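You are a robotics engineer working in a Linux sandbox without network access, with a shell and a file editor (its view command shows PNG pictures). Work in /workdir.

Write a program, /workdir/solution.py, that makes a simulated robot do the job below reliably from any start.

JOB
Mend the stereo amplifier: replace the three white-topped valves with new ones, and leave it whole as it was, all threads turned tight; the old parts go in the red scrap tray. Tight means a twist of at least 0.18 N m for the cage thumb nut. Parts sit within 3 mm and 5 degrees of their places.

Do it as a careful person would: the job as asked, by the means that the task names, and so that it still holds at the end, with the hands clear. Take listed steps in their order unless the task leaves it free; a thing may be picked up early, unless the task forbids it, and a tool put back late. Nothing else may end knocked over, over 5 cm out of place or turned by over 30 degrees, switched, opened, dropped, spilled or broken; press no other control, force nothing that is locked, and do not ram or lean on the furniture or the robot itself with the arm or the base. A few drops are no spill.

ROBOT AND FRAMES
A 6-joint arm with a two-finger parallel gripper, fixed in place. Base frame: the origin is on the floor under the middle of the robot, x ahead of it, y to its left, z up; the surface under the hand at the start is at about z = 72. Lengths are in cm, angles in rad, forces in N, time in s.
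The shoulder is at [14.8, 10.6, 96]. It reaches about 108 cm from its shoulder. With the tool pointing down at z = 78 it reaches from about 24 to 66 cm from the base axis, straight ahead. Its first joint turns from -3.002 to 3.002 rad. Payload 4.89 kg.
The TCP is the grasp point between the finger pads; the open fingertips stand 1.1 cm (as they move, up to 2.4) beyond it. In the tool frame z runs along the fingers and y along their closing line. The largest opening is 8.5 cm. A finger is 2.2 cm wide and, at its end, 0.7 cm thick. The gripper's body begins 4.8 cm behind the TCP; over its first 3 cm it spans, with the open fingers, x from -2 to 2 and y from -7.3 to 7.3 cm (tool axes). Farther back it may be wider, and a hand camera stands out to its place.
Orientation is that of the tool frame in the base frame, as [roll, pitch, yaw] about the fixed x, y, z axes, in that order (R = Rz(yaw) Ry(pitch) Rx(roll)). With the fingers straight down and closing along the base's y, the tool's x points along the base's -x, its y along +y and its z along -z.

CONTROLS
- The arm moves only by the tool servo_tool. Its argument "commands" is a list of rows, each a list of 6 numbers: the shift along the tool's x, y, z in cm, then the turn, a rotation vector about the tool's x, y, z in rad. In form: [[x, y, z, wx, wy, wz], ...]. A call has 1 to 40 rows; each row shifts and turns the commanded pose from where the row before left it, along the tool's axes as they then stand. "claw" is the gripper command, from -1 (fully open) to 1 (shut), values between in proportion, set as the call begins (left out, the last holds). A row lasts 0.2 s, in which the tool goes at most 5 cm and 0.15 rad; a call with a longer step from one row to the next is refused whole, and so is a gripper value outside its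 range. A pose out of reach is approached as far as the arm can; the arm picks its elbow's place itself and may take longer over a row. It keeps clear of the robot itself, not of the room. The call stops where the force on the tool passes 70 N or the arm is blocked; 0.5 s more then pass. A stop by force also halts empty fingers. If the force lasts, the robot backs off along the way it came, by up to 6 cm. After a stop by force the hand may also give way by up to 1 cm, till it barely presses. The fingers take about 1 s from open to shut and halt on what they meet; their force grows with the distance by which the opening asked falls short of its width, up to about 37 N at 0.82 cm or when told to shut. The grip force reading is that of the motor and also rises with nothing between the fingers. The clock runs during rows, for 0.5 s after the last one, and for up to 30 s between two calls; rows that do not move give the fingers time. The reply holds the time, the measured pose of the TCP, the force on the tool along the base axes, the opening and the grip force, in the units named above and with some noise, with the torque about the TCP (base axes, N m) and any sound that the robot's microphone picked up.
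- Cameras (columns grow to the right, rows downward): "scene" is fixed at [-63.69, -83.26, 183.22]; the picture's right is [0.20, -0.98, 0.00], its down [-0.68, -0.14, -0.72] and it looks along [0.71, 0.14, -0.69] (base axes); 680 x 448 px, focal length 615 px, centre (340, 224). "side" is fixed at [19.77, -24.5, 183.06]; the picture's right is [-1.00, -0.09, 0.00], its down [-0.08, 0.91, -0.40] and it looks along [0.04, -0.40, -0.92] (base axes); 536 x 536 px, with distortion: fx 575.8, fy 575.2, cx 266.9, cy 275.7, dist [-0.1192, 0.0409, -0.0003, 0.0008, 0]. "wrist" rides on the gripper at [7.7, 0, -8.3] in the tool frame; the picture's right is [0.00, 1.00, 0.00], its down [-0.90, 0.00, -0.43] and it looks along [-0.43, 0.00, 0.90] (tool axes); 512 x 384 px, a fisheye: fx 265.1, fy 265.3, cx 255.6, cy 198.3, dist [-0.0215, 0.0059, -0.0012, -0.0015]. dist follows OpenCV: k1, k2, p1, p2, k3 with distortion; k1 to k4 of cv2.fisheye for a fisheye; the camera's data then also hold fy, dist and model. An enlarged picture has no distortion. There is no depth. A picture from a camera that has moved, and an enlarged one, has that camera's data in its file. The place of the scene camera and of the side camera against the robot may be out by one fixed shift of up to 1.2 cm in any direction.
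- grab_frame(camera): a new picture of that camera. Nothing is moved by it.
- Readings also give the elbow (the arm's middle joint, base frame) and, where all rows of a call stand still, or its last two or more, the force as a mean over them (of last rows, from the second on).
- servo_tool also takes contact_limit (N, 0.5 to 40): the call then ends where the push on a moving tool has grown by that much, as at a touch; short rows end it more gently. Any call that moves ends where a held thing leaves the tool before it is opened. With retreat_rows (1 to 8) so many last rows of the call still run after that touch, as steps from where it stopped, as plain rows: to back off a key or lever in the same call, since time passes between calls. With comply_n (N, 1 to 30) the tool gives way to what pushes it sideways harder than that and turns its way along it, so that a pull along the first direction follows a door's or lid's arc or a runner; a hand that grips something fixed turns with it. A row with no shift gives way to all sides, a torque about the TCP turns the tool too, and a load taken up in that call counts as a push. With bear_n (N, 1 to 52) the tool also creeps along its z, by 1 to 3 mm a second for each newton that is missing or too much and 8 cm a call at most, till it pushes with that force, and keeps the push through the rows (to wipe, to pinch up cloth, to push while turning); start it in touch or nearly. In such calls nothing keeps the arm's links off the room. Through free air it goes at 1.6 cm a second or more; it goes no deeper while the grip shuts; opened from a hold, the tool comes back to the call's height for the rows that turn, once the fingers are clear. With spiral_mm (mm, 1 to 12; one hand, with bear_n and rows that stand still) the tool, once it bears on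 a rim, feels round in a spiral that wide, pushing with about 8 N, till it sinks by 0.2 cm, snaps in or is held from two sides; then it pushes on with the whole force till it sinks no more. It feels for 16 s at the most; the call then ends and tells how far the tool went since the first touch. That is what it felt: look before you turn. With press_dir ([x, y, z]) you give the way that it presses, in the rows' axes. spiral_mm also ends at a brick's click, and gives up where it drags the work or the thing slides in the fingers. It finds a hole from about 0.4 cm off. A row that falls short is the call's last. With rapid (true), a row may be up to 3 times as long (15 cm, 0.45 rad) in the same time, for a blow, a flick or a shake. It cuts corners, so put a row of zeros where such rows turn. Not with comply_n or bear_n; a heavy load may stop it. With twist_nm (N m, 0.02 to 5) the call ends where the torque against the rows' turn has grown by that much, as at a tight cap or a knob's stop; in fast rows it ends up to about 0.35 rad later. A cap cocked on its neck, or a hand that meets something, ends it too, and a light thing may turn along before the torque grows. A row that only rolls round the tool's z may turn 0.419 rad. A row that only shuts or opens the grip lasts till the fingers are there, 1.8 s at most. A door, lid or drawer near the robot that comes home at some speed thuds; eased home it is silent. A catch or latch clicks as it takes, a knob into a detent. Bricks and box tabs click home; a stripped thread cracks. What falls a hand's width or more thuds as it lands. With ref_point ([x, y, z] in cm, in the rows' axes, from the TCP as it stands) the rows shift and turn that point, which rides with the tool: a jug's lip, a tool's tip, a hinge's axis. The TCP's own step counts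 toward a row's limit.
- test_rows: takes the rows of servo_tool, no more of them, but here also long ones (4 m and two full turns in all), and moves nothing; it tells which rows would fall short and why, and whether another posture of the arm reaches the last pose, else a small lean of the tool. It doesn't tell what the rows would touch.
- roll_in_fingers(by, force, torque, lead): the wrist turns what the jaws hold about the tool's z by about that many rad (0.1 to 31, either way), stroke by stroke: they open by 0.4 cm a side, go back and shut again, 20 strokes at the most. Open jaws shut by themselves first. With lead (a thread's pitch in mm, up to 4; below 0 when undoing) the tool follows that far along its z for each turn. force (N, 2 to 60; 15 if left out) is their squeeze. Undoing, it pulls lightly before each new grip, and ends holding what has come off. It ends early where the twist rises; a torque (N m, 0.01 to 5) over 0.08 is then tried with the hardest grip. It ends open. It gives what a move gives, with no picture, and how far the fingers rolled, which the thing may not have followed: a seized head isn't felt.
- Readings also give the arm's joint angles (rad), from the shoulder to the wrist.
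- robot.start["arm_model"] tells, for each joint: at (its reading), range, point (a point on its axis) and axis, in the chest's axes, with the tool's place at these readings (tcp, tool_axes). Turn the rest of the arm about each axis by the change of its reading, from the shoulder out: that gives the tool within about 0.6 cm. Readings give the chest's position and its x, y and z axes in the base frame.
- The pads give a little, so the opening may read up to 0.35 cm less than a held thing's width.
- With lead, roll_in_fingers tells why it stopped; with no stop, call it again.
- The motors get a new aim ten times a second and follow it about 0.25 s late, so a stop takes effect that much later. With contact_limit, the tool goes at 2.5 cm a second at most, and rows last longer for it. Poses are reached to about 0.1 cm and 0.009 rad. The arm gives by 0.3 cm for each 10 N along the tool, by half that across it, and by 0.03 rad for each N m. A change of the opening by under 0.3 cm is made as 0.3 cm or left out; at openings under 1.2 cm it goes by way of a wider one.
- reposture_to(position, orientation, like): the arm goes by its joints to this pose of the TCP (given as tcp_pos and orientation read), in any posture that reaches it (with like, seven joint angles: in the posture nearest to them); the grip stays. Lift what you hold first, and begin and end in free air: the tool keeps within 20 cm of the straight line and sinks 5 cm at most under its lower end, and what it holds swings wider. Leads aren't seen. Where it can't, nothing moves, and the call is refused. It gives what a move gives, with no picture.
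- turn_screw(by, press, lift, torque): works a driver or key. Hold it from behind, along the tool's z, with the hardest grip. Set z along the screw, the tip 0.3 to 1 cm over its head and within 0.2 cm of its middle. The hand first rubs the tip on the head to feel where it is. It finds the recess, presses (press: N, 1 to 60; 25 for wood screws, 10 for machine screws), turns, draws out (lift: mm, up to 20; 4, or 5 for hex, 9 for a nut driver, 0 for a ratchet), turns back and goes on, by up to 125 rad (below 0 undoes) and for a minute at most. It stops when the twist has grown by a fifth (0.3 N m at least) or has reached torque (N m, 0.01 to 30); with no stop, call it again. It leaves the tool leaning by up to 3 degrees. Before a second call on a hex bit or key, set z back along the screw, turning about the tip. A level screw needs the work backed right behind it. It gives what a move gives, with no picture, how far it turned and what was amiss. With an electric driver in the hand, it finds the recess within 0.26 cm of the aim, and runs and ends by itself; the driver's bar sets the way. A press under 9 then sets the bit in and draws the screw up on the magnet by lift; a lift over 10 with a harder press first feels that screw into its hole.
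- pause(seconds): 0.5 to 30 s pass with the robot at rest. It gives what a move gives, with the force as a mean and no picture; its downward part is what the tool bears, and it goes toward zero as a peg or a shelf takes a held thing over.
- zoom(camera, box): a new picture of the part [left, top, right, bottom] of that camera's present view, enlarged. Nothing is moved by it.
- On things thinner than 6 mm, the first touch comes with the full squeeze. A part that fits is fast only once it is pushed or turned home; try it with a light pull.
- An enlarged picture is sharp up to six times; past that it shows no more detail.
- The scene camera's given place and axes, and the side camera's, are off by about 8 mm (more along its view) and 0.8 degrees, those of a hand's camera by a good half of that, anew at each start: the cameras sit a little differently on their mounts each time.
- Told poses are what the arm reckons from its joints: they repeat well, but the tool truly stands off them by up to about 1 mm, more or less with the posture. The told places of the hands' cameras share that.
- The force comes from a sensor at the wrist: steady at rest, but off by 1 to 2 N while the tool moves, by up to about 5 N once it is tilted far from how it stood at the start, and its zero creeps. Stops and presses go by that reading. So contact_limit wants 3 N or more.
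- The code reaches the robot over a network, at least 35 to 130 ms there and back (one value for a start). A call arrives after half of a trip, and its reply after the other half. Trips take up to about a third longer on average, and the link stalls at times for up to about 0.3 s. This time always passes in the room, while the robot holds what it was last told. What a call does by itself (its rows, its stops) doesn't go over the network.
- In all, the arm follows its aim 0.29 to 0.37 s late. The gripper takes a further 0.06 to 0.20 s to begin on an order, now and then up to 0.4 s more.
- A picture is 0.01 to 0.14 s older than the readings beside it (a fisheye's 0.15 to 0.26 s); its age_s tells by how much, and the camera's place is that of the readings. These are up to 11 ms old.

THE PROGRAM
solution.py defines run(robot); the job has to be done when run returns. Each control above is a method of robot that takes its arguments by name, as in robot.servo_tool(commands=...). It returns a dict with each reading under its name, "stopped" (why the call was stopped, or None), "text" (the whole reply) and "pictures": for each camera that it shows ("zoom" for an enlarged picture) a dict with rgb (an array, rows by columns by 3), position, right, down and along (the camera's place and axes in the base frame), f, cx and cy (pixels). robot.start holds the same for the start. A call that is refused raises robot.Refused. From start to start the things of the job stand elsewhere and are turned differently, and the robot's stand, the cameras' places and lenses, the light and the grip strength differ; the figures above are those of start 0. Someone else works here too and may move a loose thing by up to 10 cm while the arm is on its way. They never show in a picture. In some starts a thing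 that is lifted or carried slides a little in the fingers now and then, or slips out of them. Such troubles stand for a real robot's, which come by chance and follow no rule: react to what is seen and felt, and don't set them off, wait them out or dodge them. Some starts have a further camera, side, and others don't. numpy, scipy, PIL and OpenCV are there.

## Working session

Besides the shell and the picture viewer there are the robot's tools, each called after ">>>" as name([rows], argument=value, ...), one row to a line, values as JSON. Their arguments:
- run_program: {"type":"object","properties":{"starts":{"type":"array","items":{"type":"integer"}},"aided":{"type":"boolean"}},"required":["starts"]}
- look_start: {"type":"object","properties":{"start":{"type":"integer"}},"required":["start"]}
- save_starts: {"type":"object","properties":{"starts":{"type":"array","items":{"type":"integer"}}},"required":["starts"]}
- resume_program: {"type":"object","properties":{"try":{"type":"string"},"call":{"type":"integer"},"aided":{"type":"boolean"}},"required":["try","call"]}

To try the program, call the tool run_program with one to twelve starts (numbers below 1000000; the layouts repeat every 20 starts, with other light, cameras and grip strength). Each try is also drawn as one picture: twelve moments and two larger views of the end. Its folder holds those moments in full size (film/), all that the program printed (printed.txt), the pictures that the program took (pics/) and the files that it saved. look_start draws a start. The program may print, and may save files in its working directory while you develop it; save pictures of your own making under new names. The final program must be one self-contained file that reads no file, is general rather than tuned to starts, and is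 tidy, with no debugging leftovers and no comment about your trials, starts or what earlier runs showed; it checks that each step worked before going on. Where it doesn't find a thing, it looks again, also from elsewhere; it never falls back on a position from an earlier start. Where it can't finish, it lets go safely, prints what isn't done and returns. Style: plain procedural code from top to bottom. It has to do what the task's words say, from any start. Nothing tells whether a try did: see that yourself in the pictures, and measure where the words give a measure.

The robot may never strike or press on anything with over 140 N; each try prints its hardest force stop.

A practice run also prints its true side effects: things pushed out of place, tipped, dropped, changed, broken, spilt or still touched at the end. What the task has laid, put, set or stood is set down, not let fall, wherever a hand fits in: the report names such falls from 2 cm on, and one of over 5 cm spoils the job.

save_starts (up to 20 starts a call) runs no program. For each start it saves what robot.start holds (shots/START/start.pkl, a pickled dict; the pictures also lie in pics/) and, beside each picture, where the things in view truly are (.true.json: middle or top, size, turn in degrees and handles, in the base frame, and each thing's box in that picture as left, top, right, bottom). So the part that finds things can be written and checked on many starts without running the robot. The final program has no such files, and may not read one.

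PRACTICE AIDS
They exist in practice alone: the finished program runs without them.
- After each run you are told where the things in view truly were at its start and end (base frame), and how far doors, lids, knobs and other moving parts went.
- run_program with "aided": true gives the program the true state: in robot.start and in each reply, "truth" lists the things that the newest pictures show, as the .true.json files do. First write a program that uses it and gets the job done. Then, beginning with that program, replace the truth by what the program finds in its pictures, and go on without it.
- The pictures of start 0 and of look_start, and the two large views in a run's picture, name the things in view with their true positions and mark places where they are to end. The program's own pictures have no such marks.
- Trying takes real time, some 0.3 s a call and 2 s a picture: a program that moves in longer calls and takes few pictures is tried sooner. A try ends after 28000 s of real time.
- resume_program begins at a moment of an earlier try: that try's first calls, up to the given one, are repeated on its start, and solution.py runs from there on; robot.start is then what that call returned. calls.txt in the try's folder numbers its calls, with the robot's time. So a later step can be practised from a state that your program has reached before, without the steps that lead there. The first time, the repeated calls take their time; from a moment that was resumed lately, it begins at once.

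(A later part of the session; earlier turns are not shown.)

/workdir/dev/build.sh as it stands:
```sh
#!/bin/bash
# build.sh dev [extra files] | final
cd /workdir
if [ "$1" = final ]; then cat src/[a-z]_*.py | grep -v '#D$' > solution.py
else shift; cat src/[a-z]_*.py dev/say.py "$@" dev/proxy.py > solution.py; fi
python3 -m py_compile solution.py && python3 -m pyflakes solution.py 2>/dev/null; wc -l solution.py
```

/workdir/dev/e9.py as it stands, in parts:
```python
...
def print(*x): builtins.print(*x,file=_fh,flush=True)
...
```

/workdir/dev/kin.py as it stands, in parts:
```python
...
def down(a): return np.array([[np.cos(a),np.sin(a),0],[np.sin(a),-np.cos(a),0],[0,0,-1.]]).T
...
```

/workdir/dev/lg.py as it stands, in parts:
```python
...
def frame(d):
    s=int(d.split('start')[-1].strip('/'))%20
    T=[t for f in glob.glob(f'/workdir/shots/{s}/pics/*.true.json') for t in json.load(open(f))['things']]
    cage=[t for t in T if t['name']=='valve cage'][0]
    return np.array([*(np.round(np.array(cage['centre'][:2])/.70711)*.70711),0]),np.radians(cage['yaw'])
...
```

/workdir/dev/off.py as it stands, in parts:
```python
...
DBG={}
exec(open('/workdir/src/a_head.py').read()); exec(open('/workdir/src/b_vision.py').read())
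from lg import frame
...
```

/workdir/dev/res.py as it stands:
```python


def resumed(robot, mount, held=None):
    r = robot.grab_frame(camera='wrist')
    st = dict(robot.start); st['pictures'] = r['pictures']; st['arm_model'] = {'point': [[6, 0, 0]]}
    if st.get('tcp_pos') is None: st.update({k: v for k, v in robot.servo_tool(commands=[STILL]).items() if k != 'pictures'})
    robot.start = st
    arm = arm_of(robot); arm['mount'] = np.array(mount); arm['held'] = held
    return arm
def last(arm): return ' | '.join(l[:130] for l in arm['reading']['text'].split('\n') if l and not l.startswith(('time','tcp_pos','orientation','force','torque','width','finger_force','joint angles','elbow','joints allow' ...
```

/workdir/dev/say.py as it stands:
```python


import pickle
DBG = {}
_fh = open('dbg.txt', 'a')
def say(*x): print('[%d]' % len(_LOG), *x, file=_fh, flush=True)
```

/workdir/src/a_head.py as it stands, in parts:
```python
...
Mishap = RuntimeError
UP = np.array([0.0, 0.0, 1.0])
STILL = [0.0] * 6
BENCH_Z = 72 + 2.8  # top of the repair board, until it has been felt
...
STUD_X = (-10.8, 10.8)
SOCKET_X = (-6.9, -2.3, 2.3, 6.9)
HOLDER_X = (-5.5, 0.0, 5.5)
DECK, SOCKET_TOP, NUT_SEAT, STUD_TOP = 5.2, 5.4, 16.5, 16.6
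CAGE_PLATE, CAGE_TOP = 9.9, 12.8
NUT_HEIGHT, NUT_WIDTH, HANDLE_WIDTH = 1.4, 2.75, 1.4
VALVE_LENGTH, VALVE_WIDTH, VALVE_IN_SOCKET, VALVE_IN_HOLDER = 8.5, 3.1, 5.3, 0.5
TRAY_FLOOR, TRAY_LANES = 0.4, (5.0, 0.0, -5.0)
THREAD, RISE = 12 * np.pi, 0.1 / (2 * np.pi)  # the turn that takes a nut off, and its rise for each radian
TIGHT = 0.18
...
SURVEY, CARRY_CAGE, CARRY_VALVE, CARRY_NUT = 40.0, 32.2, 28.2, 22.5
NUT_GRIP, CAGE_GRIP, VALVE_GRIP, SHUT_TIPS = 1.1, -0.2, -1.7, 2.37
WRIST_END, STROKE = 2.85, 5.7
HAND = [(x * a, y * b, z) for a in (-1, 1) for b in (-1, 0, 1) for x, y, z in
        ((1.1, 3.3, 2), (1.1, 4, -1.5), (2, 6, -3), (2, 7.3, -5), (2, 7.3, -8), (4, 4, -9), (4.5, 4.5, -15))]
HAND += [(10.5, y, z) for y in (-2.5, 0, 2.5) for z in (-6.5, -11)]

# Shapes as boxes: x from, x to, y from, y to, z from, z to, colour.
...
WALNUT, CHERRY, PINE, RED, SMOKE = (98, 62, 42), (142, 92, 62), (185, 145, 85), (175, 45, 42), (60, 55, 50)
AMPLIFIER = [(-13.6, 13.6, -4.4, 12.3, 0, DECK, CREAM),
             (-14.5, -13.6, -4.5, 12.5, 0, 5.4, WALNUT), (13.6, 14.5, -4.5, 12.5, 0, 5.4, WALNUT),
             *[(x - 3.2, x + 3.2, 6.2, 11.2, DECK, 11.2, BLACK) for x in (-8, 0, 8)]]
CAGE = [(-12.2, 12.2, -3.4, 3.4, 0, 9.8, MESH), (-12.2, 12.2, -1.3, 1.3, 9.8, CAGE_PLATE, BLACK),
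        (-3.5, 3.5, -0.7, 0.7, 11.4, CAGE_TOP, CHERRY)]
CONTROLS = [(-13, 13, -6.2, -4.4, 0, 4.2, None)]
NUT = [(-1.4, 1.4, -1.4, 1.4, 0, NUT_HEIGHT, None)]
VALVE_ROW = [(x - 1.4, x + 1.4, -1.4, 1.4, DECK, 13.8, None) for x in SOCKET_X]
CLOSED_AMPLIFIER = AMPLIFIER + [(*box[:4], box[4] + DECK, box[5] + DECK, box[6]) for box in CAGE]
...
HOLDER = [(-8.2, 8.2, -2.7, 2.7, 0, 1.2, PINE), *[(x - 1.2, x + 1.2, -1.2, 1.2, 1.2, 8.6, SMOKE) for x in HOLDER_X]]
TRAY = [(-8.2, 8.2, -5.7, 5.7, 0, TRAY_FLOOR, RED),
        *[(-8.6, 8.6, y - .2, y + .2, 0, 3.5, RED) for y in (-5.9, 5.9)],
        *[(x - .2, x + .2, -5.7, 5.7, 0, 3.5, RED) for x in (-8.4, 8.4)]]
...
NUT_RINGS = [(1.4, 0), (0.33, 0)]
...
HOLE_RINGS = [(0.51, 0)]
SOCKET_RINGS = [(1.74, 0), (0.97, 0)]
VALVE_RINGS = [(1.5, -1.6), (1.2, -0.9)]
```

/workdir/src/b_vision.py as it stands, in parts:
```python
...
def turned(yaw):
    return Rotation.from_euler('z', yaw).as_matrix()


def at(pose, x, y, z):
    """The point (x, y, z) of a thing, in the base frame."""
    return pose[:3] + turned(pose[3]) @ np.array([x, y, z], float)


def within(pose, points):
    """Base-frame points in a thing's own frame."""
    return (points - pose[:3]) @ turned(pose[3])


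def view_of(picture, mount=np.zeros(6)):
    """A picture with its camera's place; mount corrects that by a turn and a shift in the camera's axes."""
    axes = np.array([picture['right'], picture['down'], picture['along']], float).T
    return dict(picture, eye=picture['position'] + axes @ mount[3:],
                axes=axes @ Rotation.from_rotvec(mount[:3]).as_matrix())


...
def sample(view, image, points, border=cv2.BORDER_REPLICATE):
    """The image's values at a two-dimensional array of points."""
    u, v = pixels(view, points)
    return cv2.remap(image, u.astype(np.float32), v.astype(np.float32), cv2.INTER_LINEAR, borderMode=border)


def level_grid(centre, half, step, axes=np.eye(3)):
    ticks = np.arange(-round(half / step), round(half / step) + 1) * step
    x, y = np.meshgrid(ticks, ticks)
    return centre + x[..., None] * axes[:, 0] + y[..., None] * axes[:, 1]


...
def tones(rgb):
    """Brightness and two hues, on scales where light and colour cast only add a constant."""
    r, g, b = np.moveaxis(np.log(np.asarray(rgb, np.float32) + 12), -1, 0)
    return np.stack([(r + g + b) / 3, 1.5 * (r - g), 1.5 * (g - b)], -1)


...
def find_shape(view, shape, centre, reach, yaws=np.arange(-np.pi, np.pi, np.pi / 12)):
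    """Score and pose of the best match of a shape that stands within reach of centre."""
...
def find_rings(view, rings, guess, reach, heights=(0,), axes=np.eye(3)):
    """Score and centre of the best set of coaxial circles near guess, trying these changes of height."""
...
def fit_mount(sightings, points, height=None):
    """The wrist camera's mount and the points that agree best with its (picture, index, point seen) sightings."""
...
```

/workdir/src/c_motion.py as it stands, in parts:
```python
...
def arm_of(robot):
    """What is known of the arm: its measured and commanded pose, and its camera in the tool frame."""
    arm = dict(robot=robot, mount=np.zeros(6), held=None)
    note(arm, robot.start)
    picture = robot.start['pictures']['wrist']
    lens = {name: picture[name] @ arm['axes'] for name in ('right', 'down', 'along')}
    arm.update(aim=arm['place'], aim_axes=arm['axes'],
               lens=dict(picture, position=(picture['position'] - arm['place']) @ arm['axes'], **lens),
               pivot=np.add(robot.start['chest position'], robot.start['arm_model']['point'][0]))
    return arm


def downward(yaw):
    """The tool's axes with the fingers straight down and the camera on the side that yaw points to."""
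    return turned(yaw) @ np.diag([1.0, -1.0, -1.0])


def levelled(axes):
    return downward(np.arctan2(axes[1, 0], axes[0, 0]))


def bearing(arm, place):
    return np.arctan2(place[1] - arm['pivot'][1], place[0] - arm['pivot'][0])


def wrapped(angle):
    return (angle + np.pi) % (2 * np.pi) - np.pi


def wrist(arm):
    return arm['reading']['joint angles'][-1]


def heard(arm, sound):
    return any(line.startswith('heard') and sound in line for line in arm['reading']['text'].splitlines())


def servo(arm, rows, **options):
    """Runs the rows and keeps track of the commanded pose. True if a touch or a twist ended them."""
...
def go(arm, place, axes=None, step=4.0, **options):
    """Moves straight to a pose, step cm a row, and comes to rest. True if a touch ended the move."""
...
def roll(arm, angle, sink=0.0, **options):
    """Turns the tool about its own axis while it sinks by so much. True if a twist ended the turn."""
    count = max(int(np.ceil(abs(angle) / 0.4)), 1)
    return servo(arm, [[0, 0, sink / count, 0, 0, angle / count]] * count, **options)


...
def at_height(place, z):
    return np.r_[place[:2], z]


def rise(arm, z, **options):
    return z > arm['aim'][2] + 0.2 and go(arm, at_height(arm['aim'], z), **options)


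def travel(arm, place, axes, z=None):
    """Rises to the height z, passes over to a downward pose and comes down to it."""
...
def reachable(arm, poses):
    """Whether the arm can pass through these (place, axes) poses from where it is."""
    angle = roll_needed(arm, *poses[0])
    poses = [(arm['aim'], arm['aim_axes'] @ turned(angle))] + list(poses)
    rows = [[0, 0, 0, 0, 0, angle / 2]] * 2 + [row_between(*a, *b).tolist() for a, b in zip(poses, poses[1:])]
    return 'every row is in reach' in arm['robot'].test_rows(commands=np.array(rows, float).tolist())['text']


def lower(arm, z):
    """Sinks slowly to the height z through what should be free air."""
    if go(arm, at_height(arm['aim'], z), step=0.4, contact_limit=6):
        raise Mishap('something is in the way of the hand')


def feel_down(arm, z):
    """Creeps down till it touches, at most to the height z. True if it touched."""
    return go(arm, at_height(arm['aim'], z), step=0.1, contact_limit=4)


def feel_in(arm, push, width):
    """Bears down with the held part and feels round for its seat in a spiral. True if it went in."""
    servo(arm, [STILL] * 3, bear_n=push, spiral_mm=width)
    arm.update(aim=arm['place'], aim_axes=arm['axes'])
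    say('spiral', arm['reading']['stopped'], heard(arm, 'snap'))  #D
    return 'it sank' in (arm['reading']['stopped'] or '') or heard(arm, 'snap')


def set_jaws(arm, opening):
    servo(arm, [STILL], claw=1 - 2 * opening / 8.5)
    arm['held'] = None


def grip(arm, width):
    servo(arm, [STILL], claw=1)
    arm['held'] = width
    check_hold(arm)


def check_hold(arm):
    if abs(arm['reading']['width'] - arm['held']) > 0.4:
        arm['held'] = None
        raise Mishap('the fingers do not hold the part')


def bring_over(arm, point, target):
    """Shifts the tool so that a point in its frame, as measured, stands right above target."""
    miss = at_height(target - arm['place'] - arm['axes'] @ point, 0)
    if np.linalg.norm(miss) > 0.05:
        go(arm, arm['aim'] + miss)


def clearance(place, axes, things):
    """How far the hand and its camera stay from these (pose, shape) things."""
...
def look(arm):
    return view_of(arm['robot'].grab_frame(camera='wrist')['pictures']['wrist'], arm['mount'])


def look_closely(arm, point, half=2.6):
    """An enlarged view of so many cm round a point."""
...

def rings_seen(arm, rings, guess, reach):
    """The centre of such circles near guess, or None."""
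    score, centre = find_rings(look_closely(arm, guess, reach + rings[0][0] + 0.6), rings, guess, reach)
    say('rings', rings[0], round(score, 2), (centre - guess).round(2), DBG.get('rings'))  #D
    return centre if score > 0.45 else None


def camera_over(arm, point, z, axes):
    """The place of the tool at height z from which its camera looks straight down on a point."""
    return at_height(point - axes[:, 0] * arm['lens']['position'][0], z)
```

View /workdir/v/m.png

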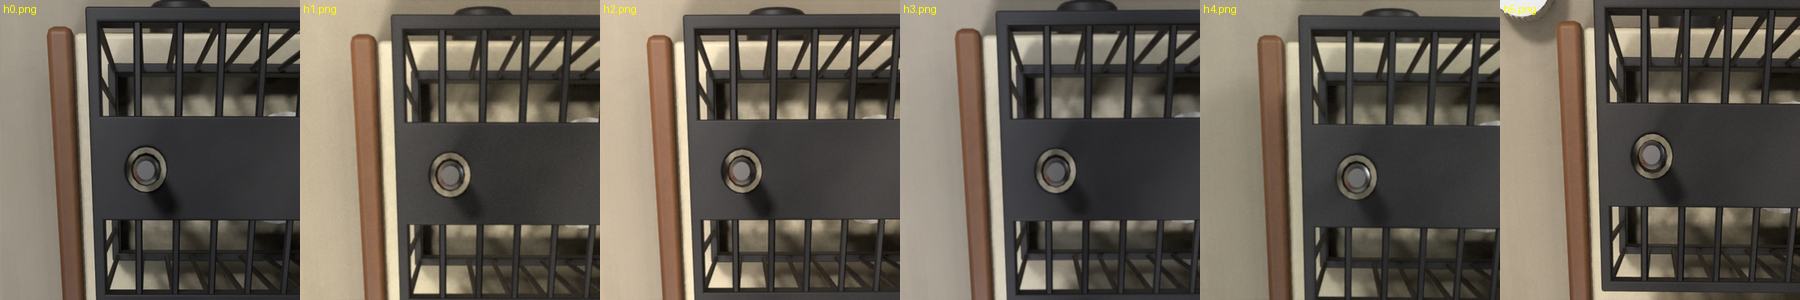

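```bash
cd /workdir; cp -r src dev/src_v1; python3 - <<'E'
import re
p='src/a_head.py'; s=open(p).read()
s=s.replace("""TRAY_FLOOR, TRAY_LANES = 0.4, (5.0, 0.0, -5.0)""","""TRAY_FLOOR, TRAY_RIM, TRAY_LANES = 0.4, 3.5, (4.7, 0.0, -4.7)
LEDGES = (0, -2.8, DECK, 11.2, DECK + CAGE_PLATE)  # where a dropped nut may come to rest""")
s=s.replace("""HAND = [(x * a, y * b, z) for a in (-1, 1) for b in (-1, 0, 1) for x, y, z in
        ((1.1, 3.3, 2), (1.1, 4, -1.5), (2, 6, -3), (2, 7.3, -5), (2, 7.3, -8), (4, 4, -9), (4.5, 4.5, -15))]
HAND += [(10.5, y, z) for y in (-2.5, 0, 2.5) for z in (-6.5, -11)]
""","""HAND = [(x * a, y * b, z) for a in (-1, 0, 1) for b in (-1, -0.5, 0, 0.5, 1) for x, y, z in
        ((1.1, 3.1, 1.2), (1.1, 4, -1.5), (2, 6, -3), (2, 7.3, -5), (2, 7.3, -8), (5, 5, -8), (5, 5, -12),
         (5, 5, -16), (5.5, 5.5, -21), (5.5, 5.5, -26))]
HAND += [(x, y, z) for x in (7.5, 10.5) for y in (-2.5, 0, 2.5) for z in (-6.5, -11)]
""")
s=s.replace("""CONTROLS = [(-13, 13, -6.2, -4.4, 0, 4.2, None)]
""","""CONTROLS = [(-13, 13, -6.2, -4.4, 0, 4.2, None)]
""")
s=re.sub(r"VALVE_ROW = .*\n","",s); s=re.sub(r"OPEN_AMPLIFIER = .*\n","",s); s=re.sub(r"STUD_RINGS = .*\n","COLLAR_RINGS = [(0.75, 0)]\n",s)
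s=s.replace("0, 3.5, RED)","0, TRAY_RIM, RED)")
open(p,'w').write(s)

p='src/c_motion.py'; s=open(p).read()
s=s.replace("held=None)","held=None, refuge=None)")
s=s.replace('''def levelled(axes):''','''def leaning(yaw, lean):
    """The same with the fingertips swung by lean towards the camera's side."""
    return downward(yaw) @ Rotation.from_euler('y', lean).as_matrix()


def levelled(axes):''')
s=s.replace('''def lower(arm, z):''','''def swing_over(arm, place):
    """Turns the whole arm towards a place high over the bench and moves there. False if it cannot."""
    heading, pivot = bearing(arm, place), arm['pivot']
    angle = wrapped(heading - bearing(arm, arm['aim']))
    turns = [turned(part) for part in np.linspace(0, angle, int(abs(angle) / 0.1) + 2)[1:]]
    way = [(pivot + turn @ (arm['aim'] - pivot), turn @ arm['aim_axes']) for turn in turns]
    way.append((place, downward(heading + np.pi)))
    if not reachable(arm, way):
        return False
    for pose in way:
        go(arm, *pose)
    return True


def lower(arm, z):''')
s=s.replace('''def set_jaws(arm, opening):
    servo(arm, [STILL], claw=1 - 2 * opening / 8.5)
    arm['held'] = None
''','''def set_jaws(arm, opening):
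    servo(arm, [STILL], claw=1 - 2 * opening / 8.5)
    arm.update(held=None, refuge=None)
''')
s=s.replace('''    say('spiral', arm['reading']['stopped'], heard(arm, 'snap'))  #D
    return 'it sank' in (arm['reading']['stopped'] or '') or heard(arm, 'snap')
''','''    say('spiral', arm['reading']['stopped'], heard(arm, 'snap'))  #D
''').replace('''in a spiral. True if it went in."""''','''in a spiral."""''')
open(p,'w').write(s)
E
cat > src/d_job.py <<'E'


# ---------------------------------------------------------------- finding the work

def across(pose):
    """Downward tool axes that close along a thing's x, with the camera at its front."""
    return downward(pose[3] - np.pi / 2)


def along(pose):
    """Downward tool axes that close along a thing's y."""
    return downward(pose[3] + np.pi)


def amplifier_in(view):
    ahead = view['axes'][:, 2]
    return find_shape(view, CLOSED_AMPLIFIER, view['eye'] + ahead * (BENCH_Z - view['eye'][2]) / ahead[2], 50)[1]


def amplifier_guesses(arm):
    """Likely poses of the amplifier: from the first pictures, then from a sweep to both sides."""
    pictures, first = arm['robot'].start['pictures'], bearing(arm, arm['place'])
    for camera in ('scene', 'side', 'wrist'):
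        if camera in pictures:
            yield amplifier_in(view_of(pictures[camera]))
    for swing in (0, 0.6, 1.2, -0.6, -1.2):
        if swing_over(arm, at_height(arm['pivot'] + turned(first + swing) @ [60, 0, 0], BENCH_Z + SURVEY)):
            yield amplifier_in(look(arm))


def measure_amplifier(arm, amp):
    """Sights both nuts from several sides, which also shows how the wrist camera sits, and feels the height."""
    travel(arm, at(amp, 0, 2, SURVEY), across(amp))
    nuts = np.array([at(amp, x, 0, NUT_SEAT) for x in STUD_X])
    views = [(look_closely(arm, nut, 4.5), index) for index, nut in enumerate(nuts)]
    scores, nuts = zip(*[find_rings(view, NUT_RINGS, nuts[index], 2.5, (-2, -1, 0, 1, 2)) for view, index in views])
    say('far nuts', np.round(scores, 2))  #D
    eye = views[0][0]['eye']
    rays = (nuts - eye) / (eye - nuts)[:, 2:]
    nuts = eye + rays * np.ptp(STUD_X) / np.linalg.norm(rays[1] - rays[0])
    if min(scores) < 0.35 or abs(nuts[0, 2] - amp[2] - NUT_SEAT) > 4:
        return None
    for index, turns in enumerate(((0, 2, -1.7), (-1.7, 2, 0))):
        for turn in turns:
            axes, nut = turned(turn) @ across(amp), nuts[index]
            travel(arm, nut + 5.7 * UP if turn else camera_over(arm, nut, nut[2] + 7.7, axes), axes)
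            views.append((look_closely(arm, nut, 3.2), index))
    set_jaws(arm, 0)
    for reach, heights in ((1.5, np.arange(-1.2, 1.3, 0.4)), (0.3, (0,))):
        sightings = []
        for view, index in views:
            view = view_of(view, arm['mount'])
            score, seen = find_rings(view, NUT_RINGS, nuts[index], reach, heights)
            say('cal', index, round(score, 2))  #D
            if score > 0.35:
                sightings.append((view, index, seen))
        if min(sum(index == i for _, index, _ in sightings) for i in (0, 1)) < 3:
            return None
        arm['mount'], nuts, miss = fit_mount(sightings, nuts)
    board = felt_height(arm, nuts[1], across(amp)) - STUD_TOP
    arm['mount'], nuts, miss = fit_mount(sightings, nuts, board + NUT_SEAT)
    span = nuts[1] - nuts[0]
    say('mount', arm['mount'].round(3), 'miss', miss.round(3), 'span', np.linalg.norm(span).round(3), 'board', board)  #D
    if np.median(miss) > 0.06 or abs(np.linalg.norm(span) - np.ptp(STUD_X)) > 0.3:
        return None
    return np.r_[nuts.mean(0)[:2], board, np.arctan2(span[1], span[0])]


def felt_height(arm, top, axes):
    """The height at which the shut fingers touch a thing whose top should be here."""
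    travel(arm, top + (SHUT_TIPS + 3.3) * UP, axes)
    lower(arm, top[2] + SHUT_TIPS + 1.5)
    if not feel_down(arm, top[2] + SHUT_TIPS - 1.5):
        raise Mishap('a thing is not where it was seen')
    return arm['place'][2] - SHUT_TIPS


def find_amplifier(arm):
    for guess in amplifier_guesses(arm):
        arm['mount'] = np.zeros(6)
        if swing_over(arm, guess[:3] + SURVEY * UP):
            score, rough = find_shape(look(arm), CLOSED_AMPLIFIER, guess[:3], 20)
            say('amp', round(score, 2), guess.round(2), rough.round(2))  #D
            amp = measure_amplifier(arm, rough) if score > 0.45 else None
            rise(arm, BENCH_Z + SURVEY)
            if amp is not None:
                return amp
    raise Mishap('the amplifier was not found')


def views_of_board(arm, amp):
    """Views from above the amplifier and from as far to each side as the arm gets."""
    views = []
    for choices in ((0,), (20, 10), (-20, -10)):
        for x in choices:
            if reachable(arm, [(at(amp, x, 2, SURVEY), across(amp))]):
                travel(arm, at(amp, x, 2, SURVEY), across(amp))
                views.append(look(arm))
                break
    return views


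def beside_amplifier(views, amp, shape, name):
    """The pose of a symmetric thing on the board to either side of the amplifier, from the first view that shows it."""
    for view in views:
        for side in (at(amp, -28, 3, 0), at(amp, 28, 3, 0)):
            score, pose = find_shape(view, shape, side, 13)
            say(name, round(score, 2), within(amp, pose[:3]).round(2))  #D
            if score > 0.5 and np.linalg.norm(pose[:3] - side) < 15:
                return np.r_[pose[:3], amp[3] + wrapped(2 * (pose[3] - amp[3])) / 2]
    raise Mishap(f'{name} was not found')


def bare_board(views, amp, grid):
    """Which points of the grid have the colour of the board in front of the amplifier."""
    bare = np.zeros(grid.shape[:2], bool)
    strip = np.array([[at(amp, x, -9, 0) for x in range(-14, 15)]])
    for view in views:
        image = tones(view['rgb'])
        change = cv2.GaussianBlur(sample(view, image, grid), (0, 0), 0.7) - np.median(sample(view, image, strip)[0], 0)
        bare |= (np.hypot(change[..., 1], change[..., 2]) < 0.16) & (change[..., 0] > -0.6)
    return cv2.morphologyEx(bare.astype(np.uint8), cv2.MORPH_CLOSE, np.ones((3, 3)))


def free_place(arm, amp, grid, bare, things, half, wanted, axes):
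    """The pose nearest to wanted, in easy reach, where so large a footprint lies on bare board, clear of things."""
    size = tuple(2 * int(h / 0.5) + 1 for h in half[::-1])
    places = grid[cv2.erode(bare, np.ones(size)) > 0]
    for pose, shape in things:
        corners = within(amp, np.array([at(pose, x, y, 0) for box in shape for x in box[:2] for y in box[2:4]]))
        local = within(amp, places)
        gap = np.abs(local - np.clip(local, corners.min(0), corners.max(0)))[:, :2]
        places = places[(gap > np.add(half, 1.5)).any(1)]
    while len(places):
        place = np.r_[places[np.linalg.norm(places - wanted, axis=1).argmin()], amp[3]]
        if reachable(arm, [(at(place, x, 0, z), axes) for x, z in ((0, CARRY_CAGE), (4, 5), (-4, 5))]):
            say('place', within(amp, place[:3]).round(1))  #D
            return place
        places = places[np.linalg.norm(places - place[:3], axis=1) > 4]
    raise Mishap('there is no room to put the parts down')


def survey_bench(arm, bench):
    """Finds the amplifier, the tray and the new valves, and picks places to put the cage and the nuts down."""
    amp = bench['amp'] = find_amplifier(arm)
    views = views_of_board(arm, amp)
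    tray = beside_amplifier(views, amp, TRAY, 'the scrap tray')
    holder = beside_amplifier(views, amp, HOLDER, 'the holder with the new valves')
    grid = level_grid(amp[:3], 48, 0.5, turned(amp[3]))
    bare = bare_board(views, amp, grid)
    cv2.imwrite('bare.png', bare[::-1] * 255)  #D
    things = [(amp, AMPLIFIER + CONTROLS), (tray, TRAY), (holder, HOLDER)]
    side = -np.sign(within(amp, tray[:3])[0])
    cage_park = free_place(arm, amp, grid, bare, things, (12.2, 4.5), at(amp, 29 * side, -5, 0), along(amp))
    things.append((cage_park, CAGE))
    nut_parks = []
    for x in STUD_X:
        nut_parks.append(free_place(arm, amp, grid, bare, things, (4.5, 2), at(amp, x / 2, -9, 0), across(amp)))
        things.append((nut_parks[-1], NUT))
    bench.update(tray=tray, holder=holder, lanes=list(TRAY_LANES), spares=list(HOLDER_X), cage_park=cage_park,
                 cage=amp + [0, 0, DECK, 0], nut_parks=nut_parks, nuts=[at(amp, x, 0, NUT_SEAT - NUT_HEIGHT) for x in STUD_X])
    pickle.dump((arm['mount'], bench), open('bench.pkl', 'wb'))  #D


# ---------------------------------------------------------------- setting down

def set_down(arm, place, axes, z):
    """Carries the held part at the height z to a pose of the tool, lowers it till it stands and lets go."""
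    arm['refuge'] = None
    travel(arm, place + 4 * UP, axes, z)
    check_hold(arm)
    lower(arm, place[2] + 1.2)
    if not feel_down(arm, place[2] - 1):
        raise Mishap('there is nothing to stand on')
    set_jaws(arm, arm['held'] + 1.5)
    rise(arm, z)


def let_go(arm, bench):
    """Sets down whatever is still in the fingers at its refuge, and takes the hand clear."""
    if arm['held'] and arm['refuge']:
        set_down(arm, *arm['refuge'])
    set_jaws(arm, min(arm['reading']['width'] + 1.5, 8.5))
    rise(arm, (bench['amp'][2] if 'amp' in bench else BENCH_Z) + CARRY_NUT + 2)
    if 'amp' in bench:
        go(arm, at(bench['amp'], 0, 0, CARRY_CAGE), levelled(arm['aim_axes']))


# ---------------------------------------------------------------- loose nuts

def nut_guesses(arm, bench, index):
    """Likely tops of a loose nut: where it was left, then all that is round and of its size on the bench."""
    amp, left = bench['amp'], bench['nuts'][index] + NUT_HEIGHT * UP
    nearest = np.clip(within(amp, left)[0], -24, 24)
    for x in (nearest, *sorted((-24, -8, 8, 24), key=lambda x: abs(x - nearest))):
        above = at(amp, x, 3, CARRY_CAGE)
        if reachable(arm, [(above, across(amp))]):
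            travel(arm, above, across(amp))
            yield left
            tiles = level_grid(at(amp, x, 0, NUT_HEIGHT), 16, 8, turned(amp[3]))[1:].reshape(-1, 3)
            for tile in tiles[np.linalg.norm((tiles - left)[:, :2], axis=1).argsort()]:
                score, guess = find_rings(look_closely(arm, tile, 7.5), NUT_RINGS, tile, 5.5, LEDGES)
                say('tile', within(amp, tile).round(), round(score, 2), within(amp, guess).round(1))  #D
                if score > 0.45:
                    yield guess


def find_nut(arm, bench, index):
    """The point that a loose nut lies on, and whether it lies upside down."""
    amp, nuts = bench['amp'], bench['nuts']
    for guess in nut_guesses(arm, bench, index):
        view = look_closely(arm, guess, 3.5)
        score, top = find_rings(view, NUT_RINGS, guess, 1.5)
        say('nut', round(score, 2), within(amp, top).round(2), find_rings(view, COLLAR_RINGS, top, 0.1)[0])  #D
        if score > 0.5 and min(np.linalg.norm(top - at(amp, x, 0, NUT_SEAT)) for x in STUD_X) > 1.5:
            if np.linalg.norm(top - NUT_HEIGHT * UP - nuts[1 - index]) < 1.5:
                nuts[1 - index] = nuts[index]
            nuts[index] = top - NUT_HEIGHT * UP
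            return nuts[index], find_rings(view, COLLAR_RINGS, top, 0.1)[0] > 0.27
    raise Mishap('a nut was not found')


def pinch_pose(point, yaw, lean):
    """The pose in which leaning fingers flank a nut that lies on this point, their tips just clear."""
    axes = leaning(yaw, lean)
    return point + (0.2 + 1.05 * np.cos(lean) + 1.1 * abs(np.sin(lean))) * UP - 1.25 * axes[:, 2], axes


def room_at_nut(arm, bench, index, choices):
    """The first of these (yaw, lean, ...) with which the hand has room at a nut and the arm gets there."""
    amp, point = bench['amp'], bench['nuts'][index]
    things = [(amp, CLOSED_AMPLIFIER + CONTROLS), (bench['tray'], TRAY), (bench['holder'], HOLDER),
              (np.r_[bench['nuts'][1 - index], 0], NUT)]
    for yaw, *leans in choices:
        poses = [pinch_pose(point, yaw, lean) for lean in leans]
        above = [(at_height(poses[0][0], amp[2] + CARRY_NUT), axes) for axes in (downward(yaw), poses[0][1])]
        if min(clearance(*pose, things) for pose in poses) > 0.6 and reachable(arm, above + poses):
            say('room', round(wrapped(yaw - amp[3]), 2), np.round(leans, 2))  #D
            return yaw, leans[0]
    raise Mishap('there is no room for the hand at a nut')


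def pinch_nut(arm, point, yaw, lean, z):
    """Comes down from the height z, looks once more from close by, and grips a loose nut."""
    place, axes = pinch_pose(point, yaw, lean)
    set_jaws(arm, NUT_WIDTH + 1.5)
    travel(arm, at_height(place, z), downward(yaw))
    go(arm, place + 13 * UP, axes)
    lower(arm, place[2] + 3.4)
    top = rings_seen(arm, NUT_RINGS, point + NUT_HEIGHT * UP, 1)
    if top is None:
        raise Mishap('a nut has moved')
    bring_over(arm, (point - place) @ axes, top)
    lower(arm, place[2])
    grip(arm, NUT_WIDTH)


def turn_nut_over(arm, bench, index):
    """Gives a nut two quarter turns about the closing line; in between it stands on its rim."""
    point, back, forth = bench['nuts'][index], np.radians(-35), np.radians(55)
    yaws = [bearing(arm, point) + turn for turn in sorted(np.arange(-8, 9) / 4, key=abs)]
    yaw, _ = room_at_nut(arm, bench, index, [(yaw, back, forth) for yaw in yaws])
    pinch_nut(arm, point, yaw, back, bench['amp'][2] + CARRY_NUT)
    for on_rim in (True, False):
        place, axes = pinch_pose(point, yaw, forth)
        rise(arm, arm['aim'][2] + 1.5)
        go(arm, place + 1.5 * UP, axes)
        feel_down(arm, place[2] - 0.5)
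        set_jaws(arm, NUT_WIDTH + (0.5 if on_rim else 1.5))
        if on_rim:
            point = point + turned(yaw) @ [1.7, 0, 0]
            place, axes = pinch_pose(point, yaw, back)
            rise(arm, arm['aim'][2] + 0.7)
            go(arm, place + 0.7 * UP, axes)
            lower(arm, place[2])
            grip(arm, NUT_WIDTH)
    bench['nuts'][index] = point
    rise(arm, bench['amp'][2] + CARRY_NUT)


def take_nut(arm, bench, index):
    """Picks a loose nut up; one that is cramped or upside down is first put right where there is room."""
    amp, z, room = bench['amp'], bench['amp'][2] + CARRY_NUT, bench['cage_park'][:3]
    choices = [(amp[3] - np.pi / 2 + turn, lean) for lean in np.radians([0, -15, 15, -25, 25, -35, 40])
               for turn in sorted(np.arange(-12, 13) / 4, key=abs)]
    for _ in range(4):
        point, overturned = find_nut(arm, bench, index)
        if overturned and np.linalg.norm(point - room) < 4:
            turn_nut_over(arm, bench, index)
        else:
            yaw, lean = room_at_nut(arm, bench, index, choices)
            pinch_nut(arm, point, yaw, lean, z)
            if not overturned and not lean:
                arm['refuge'] = (arm['place'], downward(yaw), z)
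                return
            bench['nuts'][index] = room
            set_down(arm, *pinch_pose(room, yaw, lean), z)
        go(arm, arm['aim'], levelled(arm['aim_axes']))
    raise Mishap('a nut cannot be put the right way up')


# ---------------------------------------------------------------- nuts on their studs

def grip_nut_on_stud(arm, amp, seat, height):
    """Looks for a nut that stands so high over its seat, and grips it. False if the stud is bare."""
    set_jaws(arm, NUT_WIDTH + 1.5)
    travel(arm, seat + 5 * UP, across(amp), amp[2] + CARRY_NUT)
    if rings_seen(arm, NUT_RINGS[:1], seat + height * UP, 0.8) is None:
        return False
    roll(arm, WRIST_END - wrist(arm))
    lower(arm, seat[2] + NUT_GRIP + height)
    bring_over(arm, np.zeros(3), seat)
    grip(arm, NUT_WIDTH)
    return True


def threaded(arm):
    """Pulls lightly at the held nut; if the thread holds, comes back."""
    place = arm['aim']
    holds = go(arm, place + 0.7 * UP, step=0.1, contact_limit=6)
    if holds:
        go(arm, place)
    return holds


def unscrew(arm, z):
    """Undoes the nut in the fingers stroke by stroke, and ends with it loose in them."""
    for stroke in range(1, 12):
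        roll(arm, -STROKE, -RISE * STROKE)
        if stroke >= 6 and not threaded(arm) and not rise(arm, z + 4, step=0.4, contact_limit=8):
            return
        set_jaws(arm, NUT_WIDTH + 1)
        roll(arm, STROKE, arm['aim'][2] - z)
        grip(arm, NUT_WIDTH)
    raise Mishap('a nut does not come off')


def remove_nut(arm, bench, index):
    amp, park = bench['amp'], bench['nut_parks'][index]
    seat = at(amp, STUD_X[index], 0, NUT_SEAT)
    if grip_nut_on_stud(arm, amp, seat, 0):
        unscrew(arm, seat[2] + NUT_GRIP)
    else:
        take_nut(arm, bench, index)
    bench['nuts'][index] = park[:3]
    set_down(arm, at(park, 0, 0, NUT_HEIGHT + NUT_GRIP), across(amp), amp[2] + CARRY_NUT)


def start_thread(arm, seat, in_hand, axes):
    """Sets the held nut on its stud and gives it a first turn, till a light pull shows that the thread has it."""
    start = seat[2] + NUT_GRIP + RISE * THREAD
    for width in (4, 6, 8, 6):
        travel(arm, at_height(seat, start + 2.5), axes)
        bring_over(arm, in_hand, seat)
        feel_down(arm, start - 0.7)
        say('nut touch', round(arm['place'][2] - start, 2))  #D
        feel_in(arm, 10, width)
        roll(arm, 0.8, 0.1)
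        if threaded(arm):
            return
    raise Mishap('a nut does not take to its thread')


def tighten(arm):
    """Turns on in small steps, well into the rise of the twist. True if the nut has borne enough of it."""
    rest, twists = np.clip(arm['reading']['torque'][2], -0.03, 0.03), []
    for step in range(28):
        servo(arm, [[0, 0, 0, 0, 0, 0.05], STILL, STILL])
        twists.append(arm['reading']['torque'][2] - rest)
        firm = np.flatnonzero(np.array(twists) > TIGHT)
        loose = step >= 7 and max(twists) < 0.08
        if loose or sum(twists[-3:]) > 3 * 2 * TIGHT or (len(firm) >= 3 and step >= firm[0] + 8):
            break
    say('tighten', rest, np.round(twists, 2).tolist())  #D
    return np.mean(sorted(twists)[-3:]) > 1.25 * TIGHT


def screw_down(arm, seat):
    """Runs a started nut down stroke by stroke till it is seated, and tightens it."""
    left, seated = THREAD - 0.8, False
    for _ in range(16):
        set_jaws(arm, NUT_WIDTH + 1)
        roll(arm, -WRIST_END - wrist(arm))
        go(arm, seat + (NUT_GRIP + RISE * max(left, 0)) * UP, levelled(arm['aim_axes']))
        grip(arm, NUT_WIDTH)
        begin = wrist(arm)
        if seated and tighten(arm):
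            return
        seated = roll(arm, WRIST_END - wrist(arm), RISE * np.clip(left, 0, STROKE), twist_nm=0.15)
        left -= wrist(arm) - begin
        seated = seated or left < -1
        say('stroke', seated, round(left, 2), arm['reading']['torque'][2])  #D
    raise Mishap('a nut does not get tight')


def fit_nut(arm, bench, index):
    amp = bench['amp']
    seat, in_hand = at(amp, STUD_X[index], 0, NUT_SEAT), (NUT_GRIP + NUT_HEIGHT) * UP
    if not grip_nut_on_stud(arm, amp, seat, RISE * THREAD):
        take_nut(arm, bench, index)
        top = rings_seen(arm, NUT_RINGS, arm['place'] - NUT_GRIP * UP, 0.6)
        if top is None or np.linalg.norm((top - arm['place'])[:2]) > 0.25:
            raise Mishap('a nut sits askew in the fingers')
        in_hand = (top - NUT_HEIGHT * UP - arm['place']) @ arm['axes'] * [1, 0, 1]
        say('nut in hand', in_hand.round(2))  #D
        travel(arm, at_height(seat, amp[2] + CARRY_NUT), across(amp))
        check_hold(arm)
        start_thread(arm, seat, in_hand, across(amp))
    elif not threaded(arm):
        start_thread(arm, seat, in_hand, across(amp))
    screw_down(arm, seat)
    set_jaws(arm, NUT_WIDTH + 1.5)
    rise(arm, amp[2] + CARRY_NUT)


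# ---------------------------------------------------------------- the cage

def holes_of(cage):
    return [at(cage, x, 0, CAGE_PLATE) for x in STUD_X]


def cage_guesses(arm, bench):
    """Likely poses of the cage: where it was left, where its shape shows on the board, and on the amplifier."""
    amp, park = bench['amp'], bench['cage_park']
    yield bench['cage']
    for x, y, reach in ((0, 7, 13), (8, 12, 25), (-8, 2, 25)):
        if reachable(arm, [(at(park, x, y, SURVEY), across(amp))]):
            travel(arm, at(park, x, y, SURVEY), across(amp))
            score, cage = find_shape(look(arm), CAGE, park[:3], reach, park[3] + np.arange(-6, 6) * np.pi / 12)
            say('cage', round(score, 2), within(amp, cage[:3]).round(2), round(cage[3] - amp[3], 3))  #D
            if score > 0.45:
                yield cage
    yield amp + [0, 0, DECK, 0]


def find_cage(arm, bench):
    """The pose of the cage, measured by its two holes."""
    for cage in cage_guesses(arm, bench):
        holes = []
        for hole in holes_of(cage):
            travel(arm, camera_over(arm, hole, bench['amp'][2] + CARRY_NUT + 1, across(cage)), across(cage))
            holes.append(rings_seen(arm, HOLE_RINGS, hole, 1.6))
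        if all(hole is not None for hole in holes):
            span = holes[1] - holes[0]
            if abs(np.linalg.norm(span) - np.ptp(STUD_X)) < 0.4:
                return np.r_[np.mean(holes, 0)[:2], cage[2], np.arctan2(span[1], span[0])]
    raise Mishap('the cage was not found')


def take_cage(arm, bench):
    """Finds the cage and lifts it by its handle; gives the middle of its top plate in the tool frame."""
    amp, park, z = bench['amp'], bench['cage_park'], bench['amp'][2] + CARRY_CAGE
    cage = bench['cage'] = find_cage(arm, bench)
    handle = at(cage, 0, 0, CAGE_TOP + CAGE_GRIP)
    set_jaws(arm, HANDLE_WIDTH + 3)
    travel(arm, at_height(handle, z), along(cage))
    lower(arm, handle[2] + 4)
    if cage[2] < amp[2] + 1 and rings_seen(arm, HOLE_RINGS, holes_of(cage)[0], 0.5) is None:
        raise Mishap('the cage has moved')
    lower(arm, handle[2])
    grip(arm, HANDLE_WIDTH)
    plate = (at(cage, 0, 0, CAGE_PLATE) - arm['place']) @ arm['axes'] * [1, 0, 1]
    if rise(arm, z, step=0.5, contact_limit=10):
        go(arm, at_height(arm['aim'], handle[2]), step=0.5)
        raise Mishap('the cage is caught')
    check_hold(arm)
    bench['cage'], arm['refuge'] = park, (at(park, 0, 0, CAGE_TOP + CAGE_GRIP), along(amp), z)
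    return plate


def remove_cage(arm, bench):
    take_cage(arm, bench)
    set_down(arm, *arm['refuge'])


def fit_cage(arm, bench):
    amp, plate = bench['amp'], take_cage(arm, bench)
    top = at(amp, 0, 0, DECK + CAGE_TOP)
    home = top + CAGE_GRIP * UP
    go(arm, at_height(home, arm['aim'][2]), along(amp), step=2)
    check_hold(arm)
    lower(arm, home[2] + 3.2)
    bring_over(arm, plate, home)
    feel_down(arm, home[2] - 0.7)
    say('cage touch', round(arm['place'][2] - home[2], 2))  #D
    if arm['place'][2] > home[2] + 1:
        feel_in(arm, 10, 8)
        feel_down(arm, home[2] - 0.7)
    if arm['place'][2] > home[2] + 1:
        raise Mishap('the cage does not go over the studs')
    bench['cage'] = amp + [0, 0, DECK, 0]
    set_jaws(arm, HANDLE_WIDTH + 2.5)
    rise(arm, top[2] + SHUT_TIPS + 3.3)
    set_jaws(arm, 0)
    if felt_height(arm, top, along(amp)) > top[2] + 0.3:
        raise Mishap('the cage does not sit on the deck')
    say('cage top', round(arm['place'][2] - SHUT_TIPS - top[2], 2))  #D
    rise(arm, amp[2] + CARRY_NUT + 2)


# ---------------------------------------------------------------- the old valves

def valve_top(amp, x):
    return at(amp, x, 0, VALVE_IN_SOCKET + VALVE_LENGTH)


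def white_topped(arm, amp, x):
    """Whether the top of the valve in a socket is about as bright as the deck beside it."""
    top = valve_top(amp, x)
    travel(arm, camera_over(arm, top, amp[2] + CARRY_NUT + 2, along(amp)), along(amp))
    view = look_closely(arm, top, 3.5)
    brightness = tones(view['rgb'])[..., 0].copy()
    cap, deck = (np.median(sample(view, brightness, level_grid(centre, 0.5, 0.1)))
                 for centre in (top - 0.3 * UP, at(amp, x, -3.2, DECK)))
    say('white', x, round(cap - deck, 2))  #D
    return cap - deck > -0.2


def find_worn_valves(arm, bench):
    bench['worn'] = [x for x in SOCKET_X if white_topped(arm, bench['amp'], x)]
    if len(bench['worn']) != 3:
        raise Mishap('there are not three white-topped valves')


def lift_valve(arm, top, axes, z):
    """Draws an upright valve up to the height z; gives its foot in the tool frame."""
    set_jaws(arm, VALVE_WIDTH + 1.8)
    travel(arm, top + 4 * UP, axes, z)
    bring_over(arm, 4 * UP, top)
    lower(arm, top[2] + VALVE_GRIP)
    grip(arm, VALVE_WIDTH)
    foot = (top - VALVE_LENGTH * UP - arm['place']) @ arm['axes'] * [1, 0, 1]
    rise(arm, top[2] + 1.5, step=0.2)
    rise(arm, z)
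    check_hold(arm)
    return foot


def way_into_tray(arm, tray, lane, z):
    """Poses that bring the held valve into a lane of the tray, lying as flat as the arm can make it."""
    yaw = tray[3] + np.pi / 2
    for lean in np.radians([57, 50, 42, 34, 26, 15]):
        axes = leaning(yaw, lean)
        place = at(tray, lane, 4, TRAY_FLOOR + 0.8 * np.sin(lean)) - (VALVE_LENGTH + VALVE_GRIP) * axes[:, 2]
        for share in (1, 0.4):
            way = [(at_height(arm['aim'], z), downward(yaw)), (at_height(place, z), leaning(yaw, lean * share)),
                   (place + 5 * UP, axes), (place, axes)]
            if reachable(arm, way + [(place - 3 * axes[:, 2] + 2 * UP, axes)]):
                say('lean', np.degrees(lean), share)  #D
                return way
    raise Mishap('the scrap tray is out of reach')


def tray_in_place(arm, tray):
    """Whether the view down into the tray shows red within its rim and none round it."""
    view = look(arm)
    red = (tones(view['rgb'])[..., 1] > 1).astype(np.float32)
    inside, outside = (sample(view, red, np.array([
        [at(tray, x, 5.9 + margin, TRAY_RIM) for x in range(-7, 8)] +
        [at(tray, side * (8.4 + margin), y / 2, TRAY_RIM) for side in (-1, 1) for y in range(-4, 8)]])).mean()
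        for margin in (-1.4, 1.6))
    say('tray', round(inside, 2), round(outside, 2))  #D
    return inside - 3 * outside > 0.4


def scrap_valve(arm, bench, x):
    amp, z = bench['amp'], bench['amp'][2] + CARRY_VALVE
    if not white_topped(arm, amp, x):
        return
    lift_valve(arm, valve_top(amp, x), along(amp), z)
    arm['refuge'] = (valve_top(amp, x) + VALVE_GRIP * UP, along(amp), z)
    for looks_left in (2, 1, 0):
        start, above, hover, lying = way_into_tray(arm, bench['tray'], bench['lanes'][0], z)
        travel(arm, *start)
        go(arm, *above)
        go(arm, *hover, step=2)
        if not looks_left or tray_in_place(arm, bench['tray']):
            break
        go(arm, *above)
        go(arm, at(amp, within(amp, bench['tray'][:3])[0] / 2, 0, CARRY_VALVE), start[1])
        bench['tray'] = beside_amplifier([look(arm)], amp, TRAY, 'the scrap tray')
    check_hold(arm)
    arm['refuge'] = None
    feel_down(arm, lying[0][2] - 1)
    say('lay touch', round(arm['place'][2] - lying[0][2], 2))  #D
    servo(arm, [STILL] * 3, claw=1 - 2 * (VALVE_WIDTH + 1.2) / 8.5)
    arm['held'] = None
    bench['lanes'].pop(0)
    go(arm, arm['aim'] - 3 * arm['axes'][:, 2] + 2 * UP)
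    go(arm, hover[0] + 2 * UP, hover[1])
    pickle.dump((look(arm), bench), open('lay%d.pkl' % len(bench['lanes']), 'wb'))  #D
    go(arm, *above)
    go(arm, *start)


# ---------------------------------------------------------------- the new valves

def find_new_valve(arm, bench, x):
    """The top of a new valve for this socket: one that stands loose in it, or else one in the holder."""
    amp, holder = bench['amp'], bench['holder']
    travel(arm, camera_over(arm, valve_top(amp, x), amp[2] + CARRY_NUT + 2, along(amp)), along(amp))
    if rings_seen(arm, SOCKET_RINGS, at(amp, x, 0, SOCKET_TOP), 0.5, 0.7) is None:
        top = rings_seen(arm, VALVE_RINGS, valve_top(amp, x) + 0.5 * UP, 1)
        if top is None:
            raise Mishap('a socket is not free')
        return top
    for spare in sorted(HOLDER_X[::-1], key=lambda spare: spare not in bench['spares']):
        top = at(holder, spare, 0, VALVE_IN_HOLDER + VALVE_LENGTH)
        travel(arm, camera_over(arm, top, amp[2] + CARRY_NUT - 2, along(holder)), along(holder), amp[2] + CARRY_NUT)
        top = rings_seen(arm, VALVE_RINGS, top, 1)
        if top is not None:
            bench['spares'] = [other for other in bench['spares'] if other != spare]
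            return top
    raise Mishap('a new valve was not found')


def push_home(arm, depth):
    """Pushes the held valve down in small steps. True if it snapped into its socket."""
    for _ in range(round(depth / 0.2)):
        servo(arm, [[0, 0, 0.1, 0, 0, 0]] * 2 + [STILL] * 2)
        say('push', arm['reading']['force'][2], heard(arm, 'snap'))  #D
        if heard(arm, 'snap'):
            return True
    return False


def fit_valve(arm, bench, x):
    amp, z = bench['amp'], bench['amp'][2] + CARRY_VALVE
    top, home = find_new_valve(arm, bench, x), valve_top(amp, x) + VALVE_GRIP * UP
    foot = lift_valve(arm, top, along(amp), z)
    arm['refuge'] = (top + VALVE_GRIP * UP, along(amp), z)
    travel(arm, home + 6 * UP, along(amp), z)
    check_hold(arm)
    lower(arm, home[2] + 2.5)
    for depth, spiral in ((1.0, 0), (1.4, 0), (1.0, 4), (1.4, 8)):
        bring_over(arm, foot, home)
        feel_down(arm, home[2])
        say('valve touch', round(arm['place'][2] - home[2], 2), foot.round(2))  #D
        if spiral:
            feel_in(arm, 26, spiral)
        if heard(arm, 'snap') or push_home(arm, depth):
            break
        go(arm, arm['place'] + 1.2 * UP, along(amp), step=0.3)
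    else:
        raise Mishap('a new valve does not go into its socket')
    set_jaws(arm, VALVE_WIDTH + 1.8)
    rise(arm, amp[2] + CARRY_NUT)


# ---------------------------------------------------------------- the job

def persist(arm, bench, step, *which):
    """Does a step; after a mishap it lets go, and starts the step afresh by looking."""
    for attempt in range(5):
        try:
            if attempt:
                let_go(arm, bench)
            say('STEP', step.__name__, which, arm['reading']['time'])  #D
            return step(arm, bench, *which)
        except Mishap as mishap:
            say('MISHAP', mishap, arm['reading']['stopped']); print('mishap', step.__name__, which, mishap)  #D
            last = mishap
    raise last


def run(robot):
    arm, bench = arm_of(robot), {}
    to_do = ['opening the amplifier', 'scrapping the old valves', 'fitting the new valves', 'closing the amplifier']
    try:
        persist(arm, bench, survey_bench)
        for index in (0, 1):
            persist(arm, bench, remove_nut, index)
        persist(arm, bench, remove_cage)
        to_do.pop(0)
        persist(arm, bench, find_worn_valves)
        for x in bench['worn']:
            persist(arm, bench, scrap_valve, x)
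        to_do.pop(0)
        for x in bench['worn'][::-1]:
            persist(arm, bench, fit_valve, x)
        to_do.pop(0)
        persist(arm, bench, fit_cage)
        for index in (0, 1):
            persist(arm, bench, fit_nut, index)
        rise(arm, bench['amp'][2] + CARRY_CAGE)
        print('The three valves are replaced and the amplifier is closed.')
    except (Mishap, robot.Refused) as mishap:
        print(f'Stopped because {mishap}. Not done: {", ".join(to_do)}.')
        try:
            let_go(arm, bench)
        except (Mishap, robot.Refused) as mishap:
            print(f'The hand could not be taken clear: {mishap}.')
E
python3 - <<'E'
p='/workdir/src/c_motion.py'; s=open(p).read()
s=s.replace("def rings_seen(arm, rings, guess, reach):","def rings_seen(arm, rings, guess, reach, least=0.45):").replace("return centre if score > 0.45 else None","return centre if score > least else None")
open(p,'w').write(s)
E
grep -n "bench\b" runs/016_start37/dbg.txt | head -2; grep -n mount runs/016_start37/dbg.txt; grep -n "" runs/016_start37/calls.txt | sed -n '386,392p'
```

```text
1:[1] STEP survey_bench () 0.0
26:[57] bench {'amp': [15.501, -53.767, 74.79, -2.356], 'tray': [2.513, -83.312, 74.79, -2.342], 'holder': [43.991, -41.365, 74.79, -2.368], 'cage': [32.475, -29.727, 74.79, -2.356], 'nuts': [[12.32, -42.806, 74.79, -2.356], [-2.178, -65.785, 74.79, -2.356]], 'lanes': [5.0, 0.0, -5.0], 'spares': [-5.5, 0.0, 5.5]}
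20:[30] mount [ 0.001 -0.002 -0.001 -0.048 -0.127  0.431] miss [0.004 0.005 0.004 0.005 0.006 0.001 0.003 0.006] span 21.603 board 74.78999999999999
386:386 812.5 s servo_tool
387:387 818.5 s servo_tool
388:388 818.6 s zoom
389:389 820.0 s servo_tool
390:390 822.5 s servo_tool
391:391 824.2 s servo_tool
392:392 824.4 s zoom
```

```bash
cd /workdir; python3 - <<'E'
p='src/a_head.py'; s=open(p).read()
s=s.replace("COLLAR_RINGS = [(0.75, 0)]","OVERTURNED_RINGS = [(1.4, -0.6), (0.75, 0), (0.33, 0)]")
open(p,'w').write(s)
p='src/d_job.py'; s=open(p).read()
s=s.replace("""        score, top = find_rings(view, NUT_RINGS, guess, 1.5)
        say('nut', round(score, 2), within(amp, top).round(2), find_rings(view, COLLAR_RINGS, top, 0.1)[0])  #D
        if score > 0.5 and""","""        score, top = find_rings(view, OVERTURNED_RINGS, guess, 1.5)
        overturned = score > 0.5
        say('overturned', round(score, 2))  #D
        if not overturned:
            score, top = find_rings(view, NUT_RINGS, guess, 1.5)
        say('nut', round(score, 2), within(amp, top).round(2))  #D
        if score > 0.5 and""")
s=s.replace("return nuts[index], find_rings(view, COLLAR_RINGS, top, 0.1)[0] > 0.27","return nuts[index], overturned")
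s=s.replace("def pinch_nut(arm, point, yaw, lean, z):","def pinch_nut(arm, point, rings, yaw, lean, z):")
s=s.replace("top = rings_seen(arm, NUT_RINGS, point + NUT_HEIGHT * UP, 1)","top = rings_seen(arm, rings, point + NUT_HEIGHT * UP, 1, 0.35)")
s=s.replace("pinch_nut(arm, point, yaw, back, bench","pinch_nut(arm, point, OVERTURNED_RINGS, yaw, back, bench")
s=s.replace("pinch_nut(arm, point, yaw, lean, z)\n","pinch_nut(arm, point, OVERTURNED_RINGS if overturned else NUT_RINGS, yaw, lean, z)\n")
open(p,'w').write(s)
E
cat > dev/e16.py <<'E'


def bench37():
    amp = np.array([15.501, -53.767, 74.79, -2.356]); parks = [np.array([12.32, -42.806, 74.79, -2.356]), np.array([-2.178, -65.785, 74.79, -2.356])]
    return dict(amp=amp, tray=np.array([2.513, -83.312, 74.79, -2.342]), holder=np.array([43.991, -41.365, 74.79, -2.368]), cage_park=np.array([32.475, -29.727, 74.79, -2.356]),
                nut_parks=parks, nuts=[p[:3] for p in parks])
def run(robot):
    arm = resumed(robot, [0.001, -0.002, -0.001, -0.048, -0.127, 0.431]); bench = bench37()
    let_go(arm, bench)
    persist(arm, bench, fit_nut, 0)
E
dev/build.sh dev dev/res.py dev/e16.py
```

```text
1245 solution.py
```

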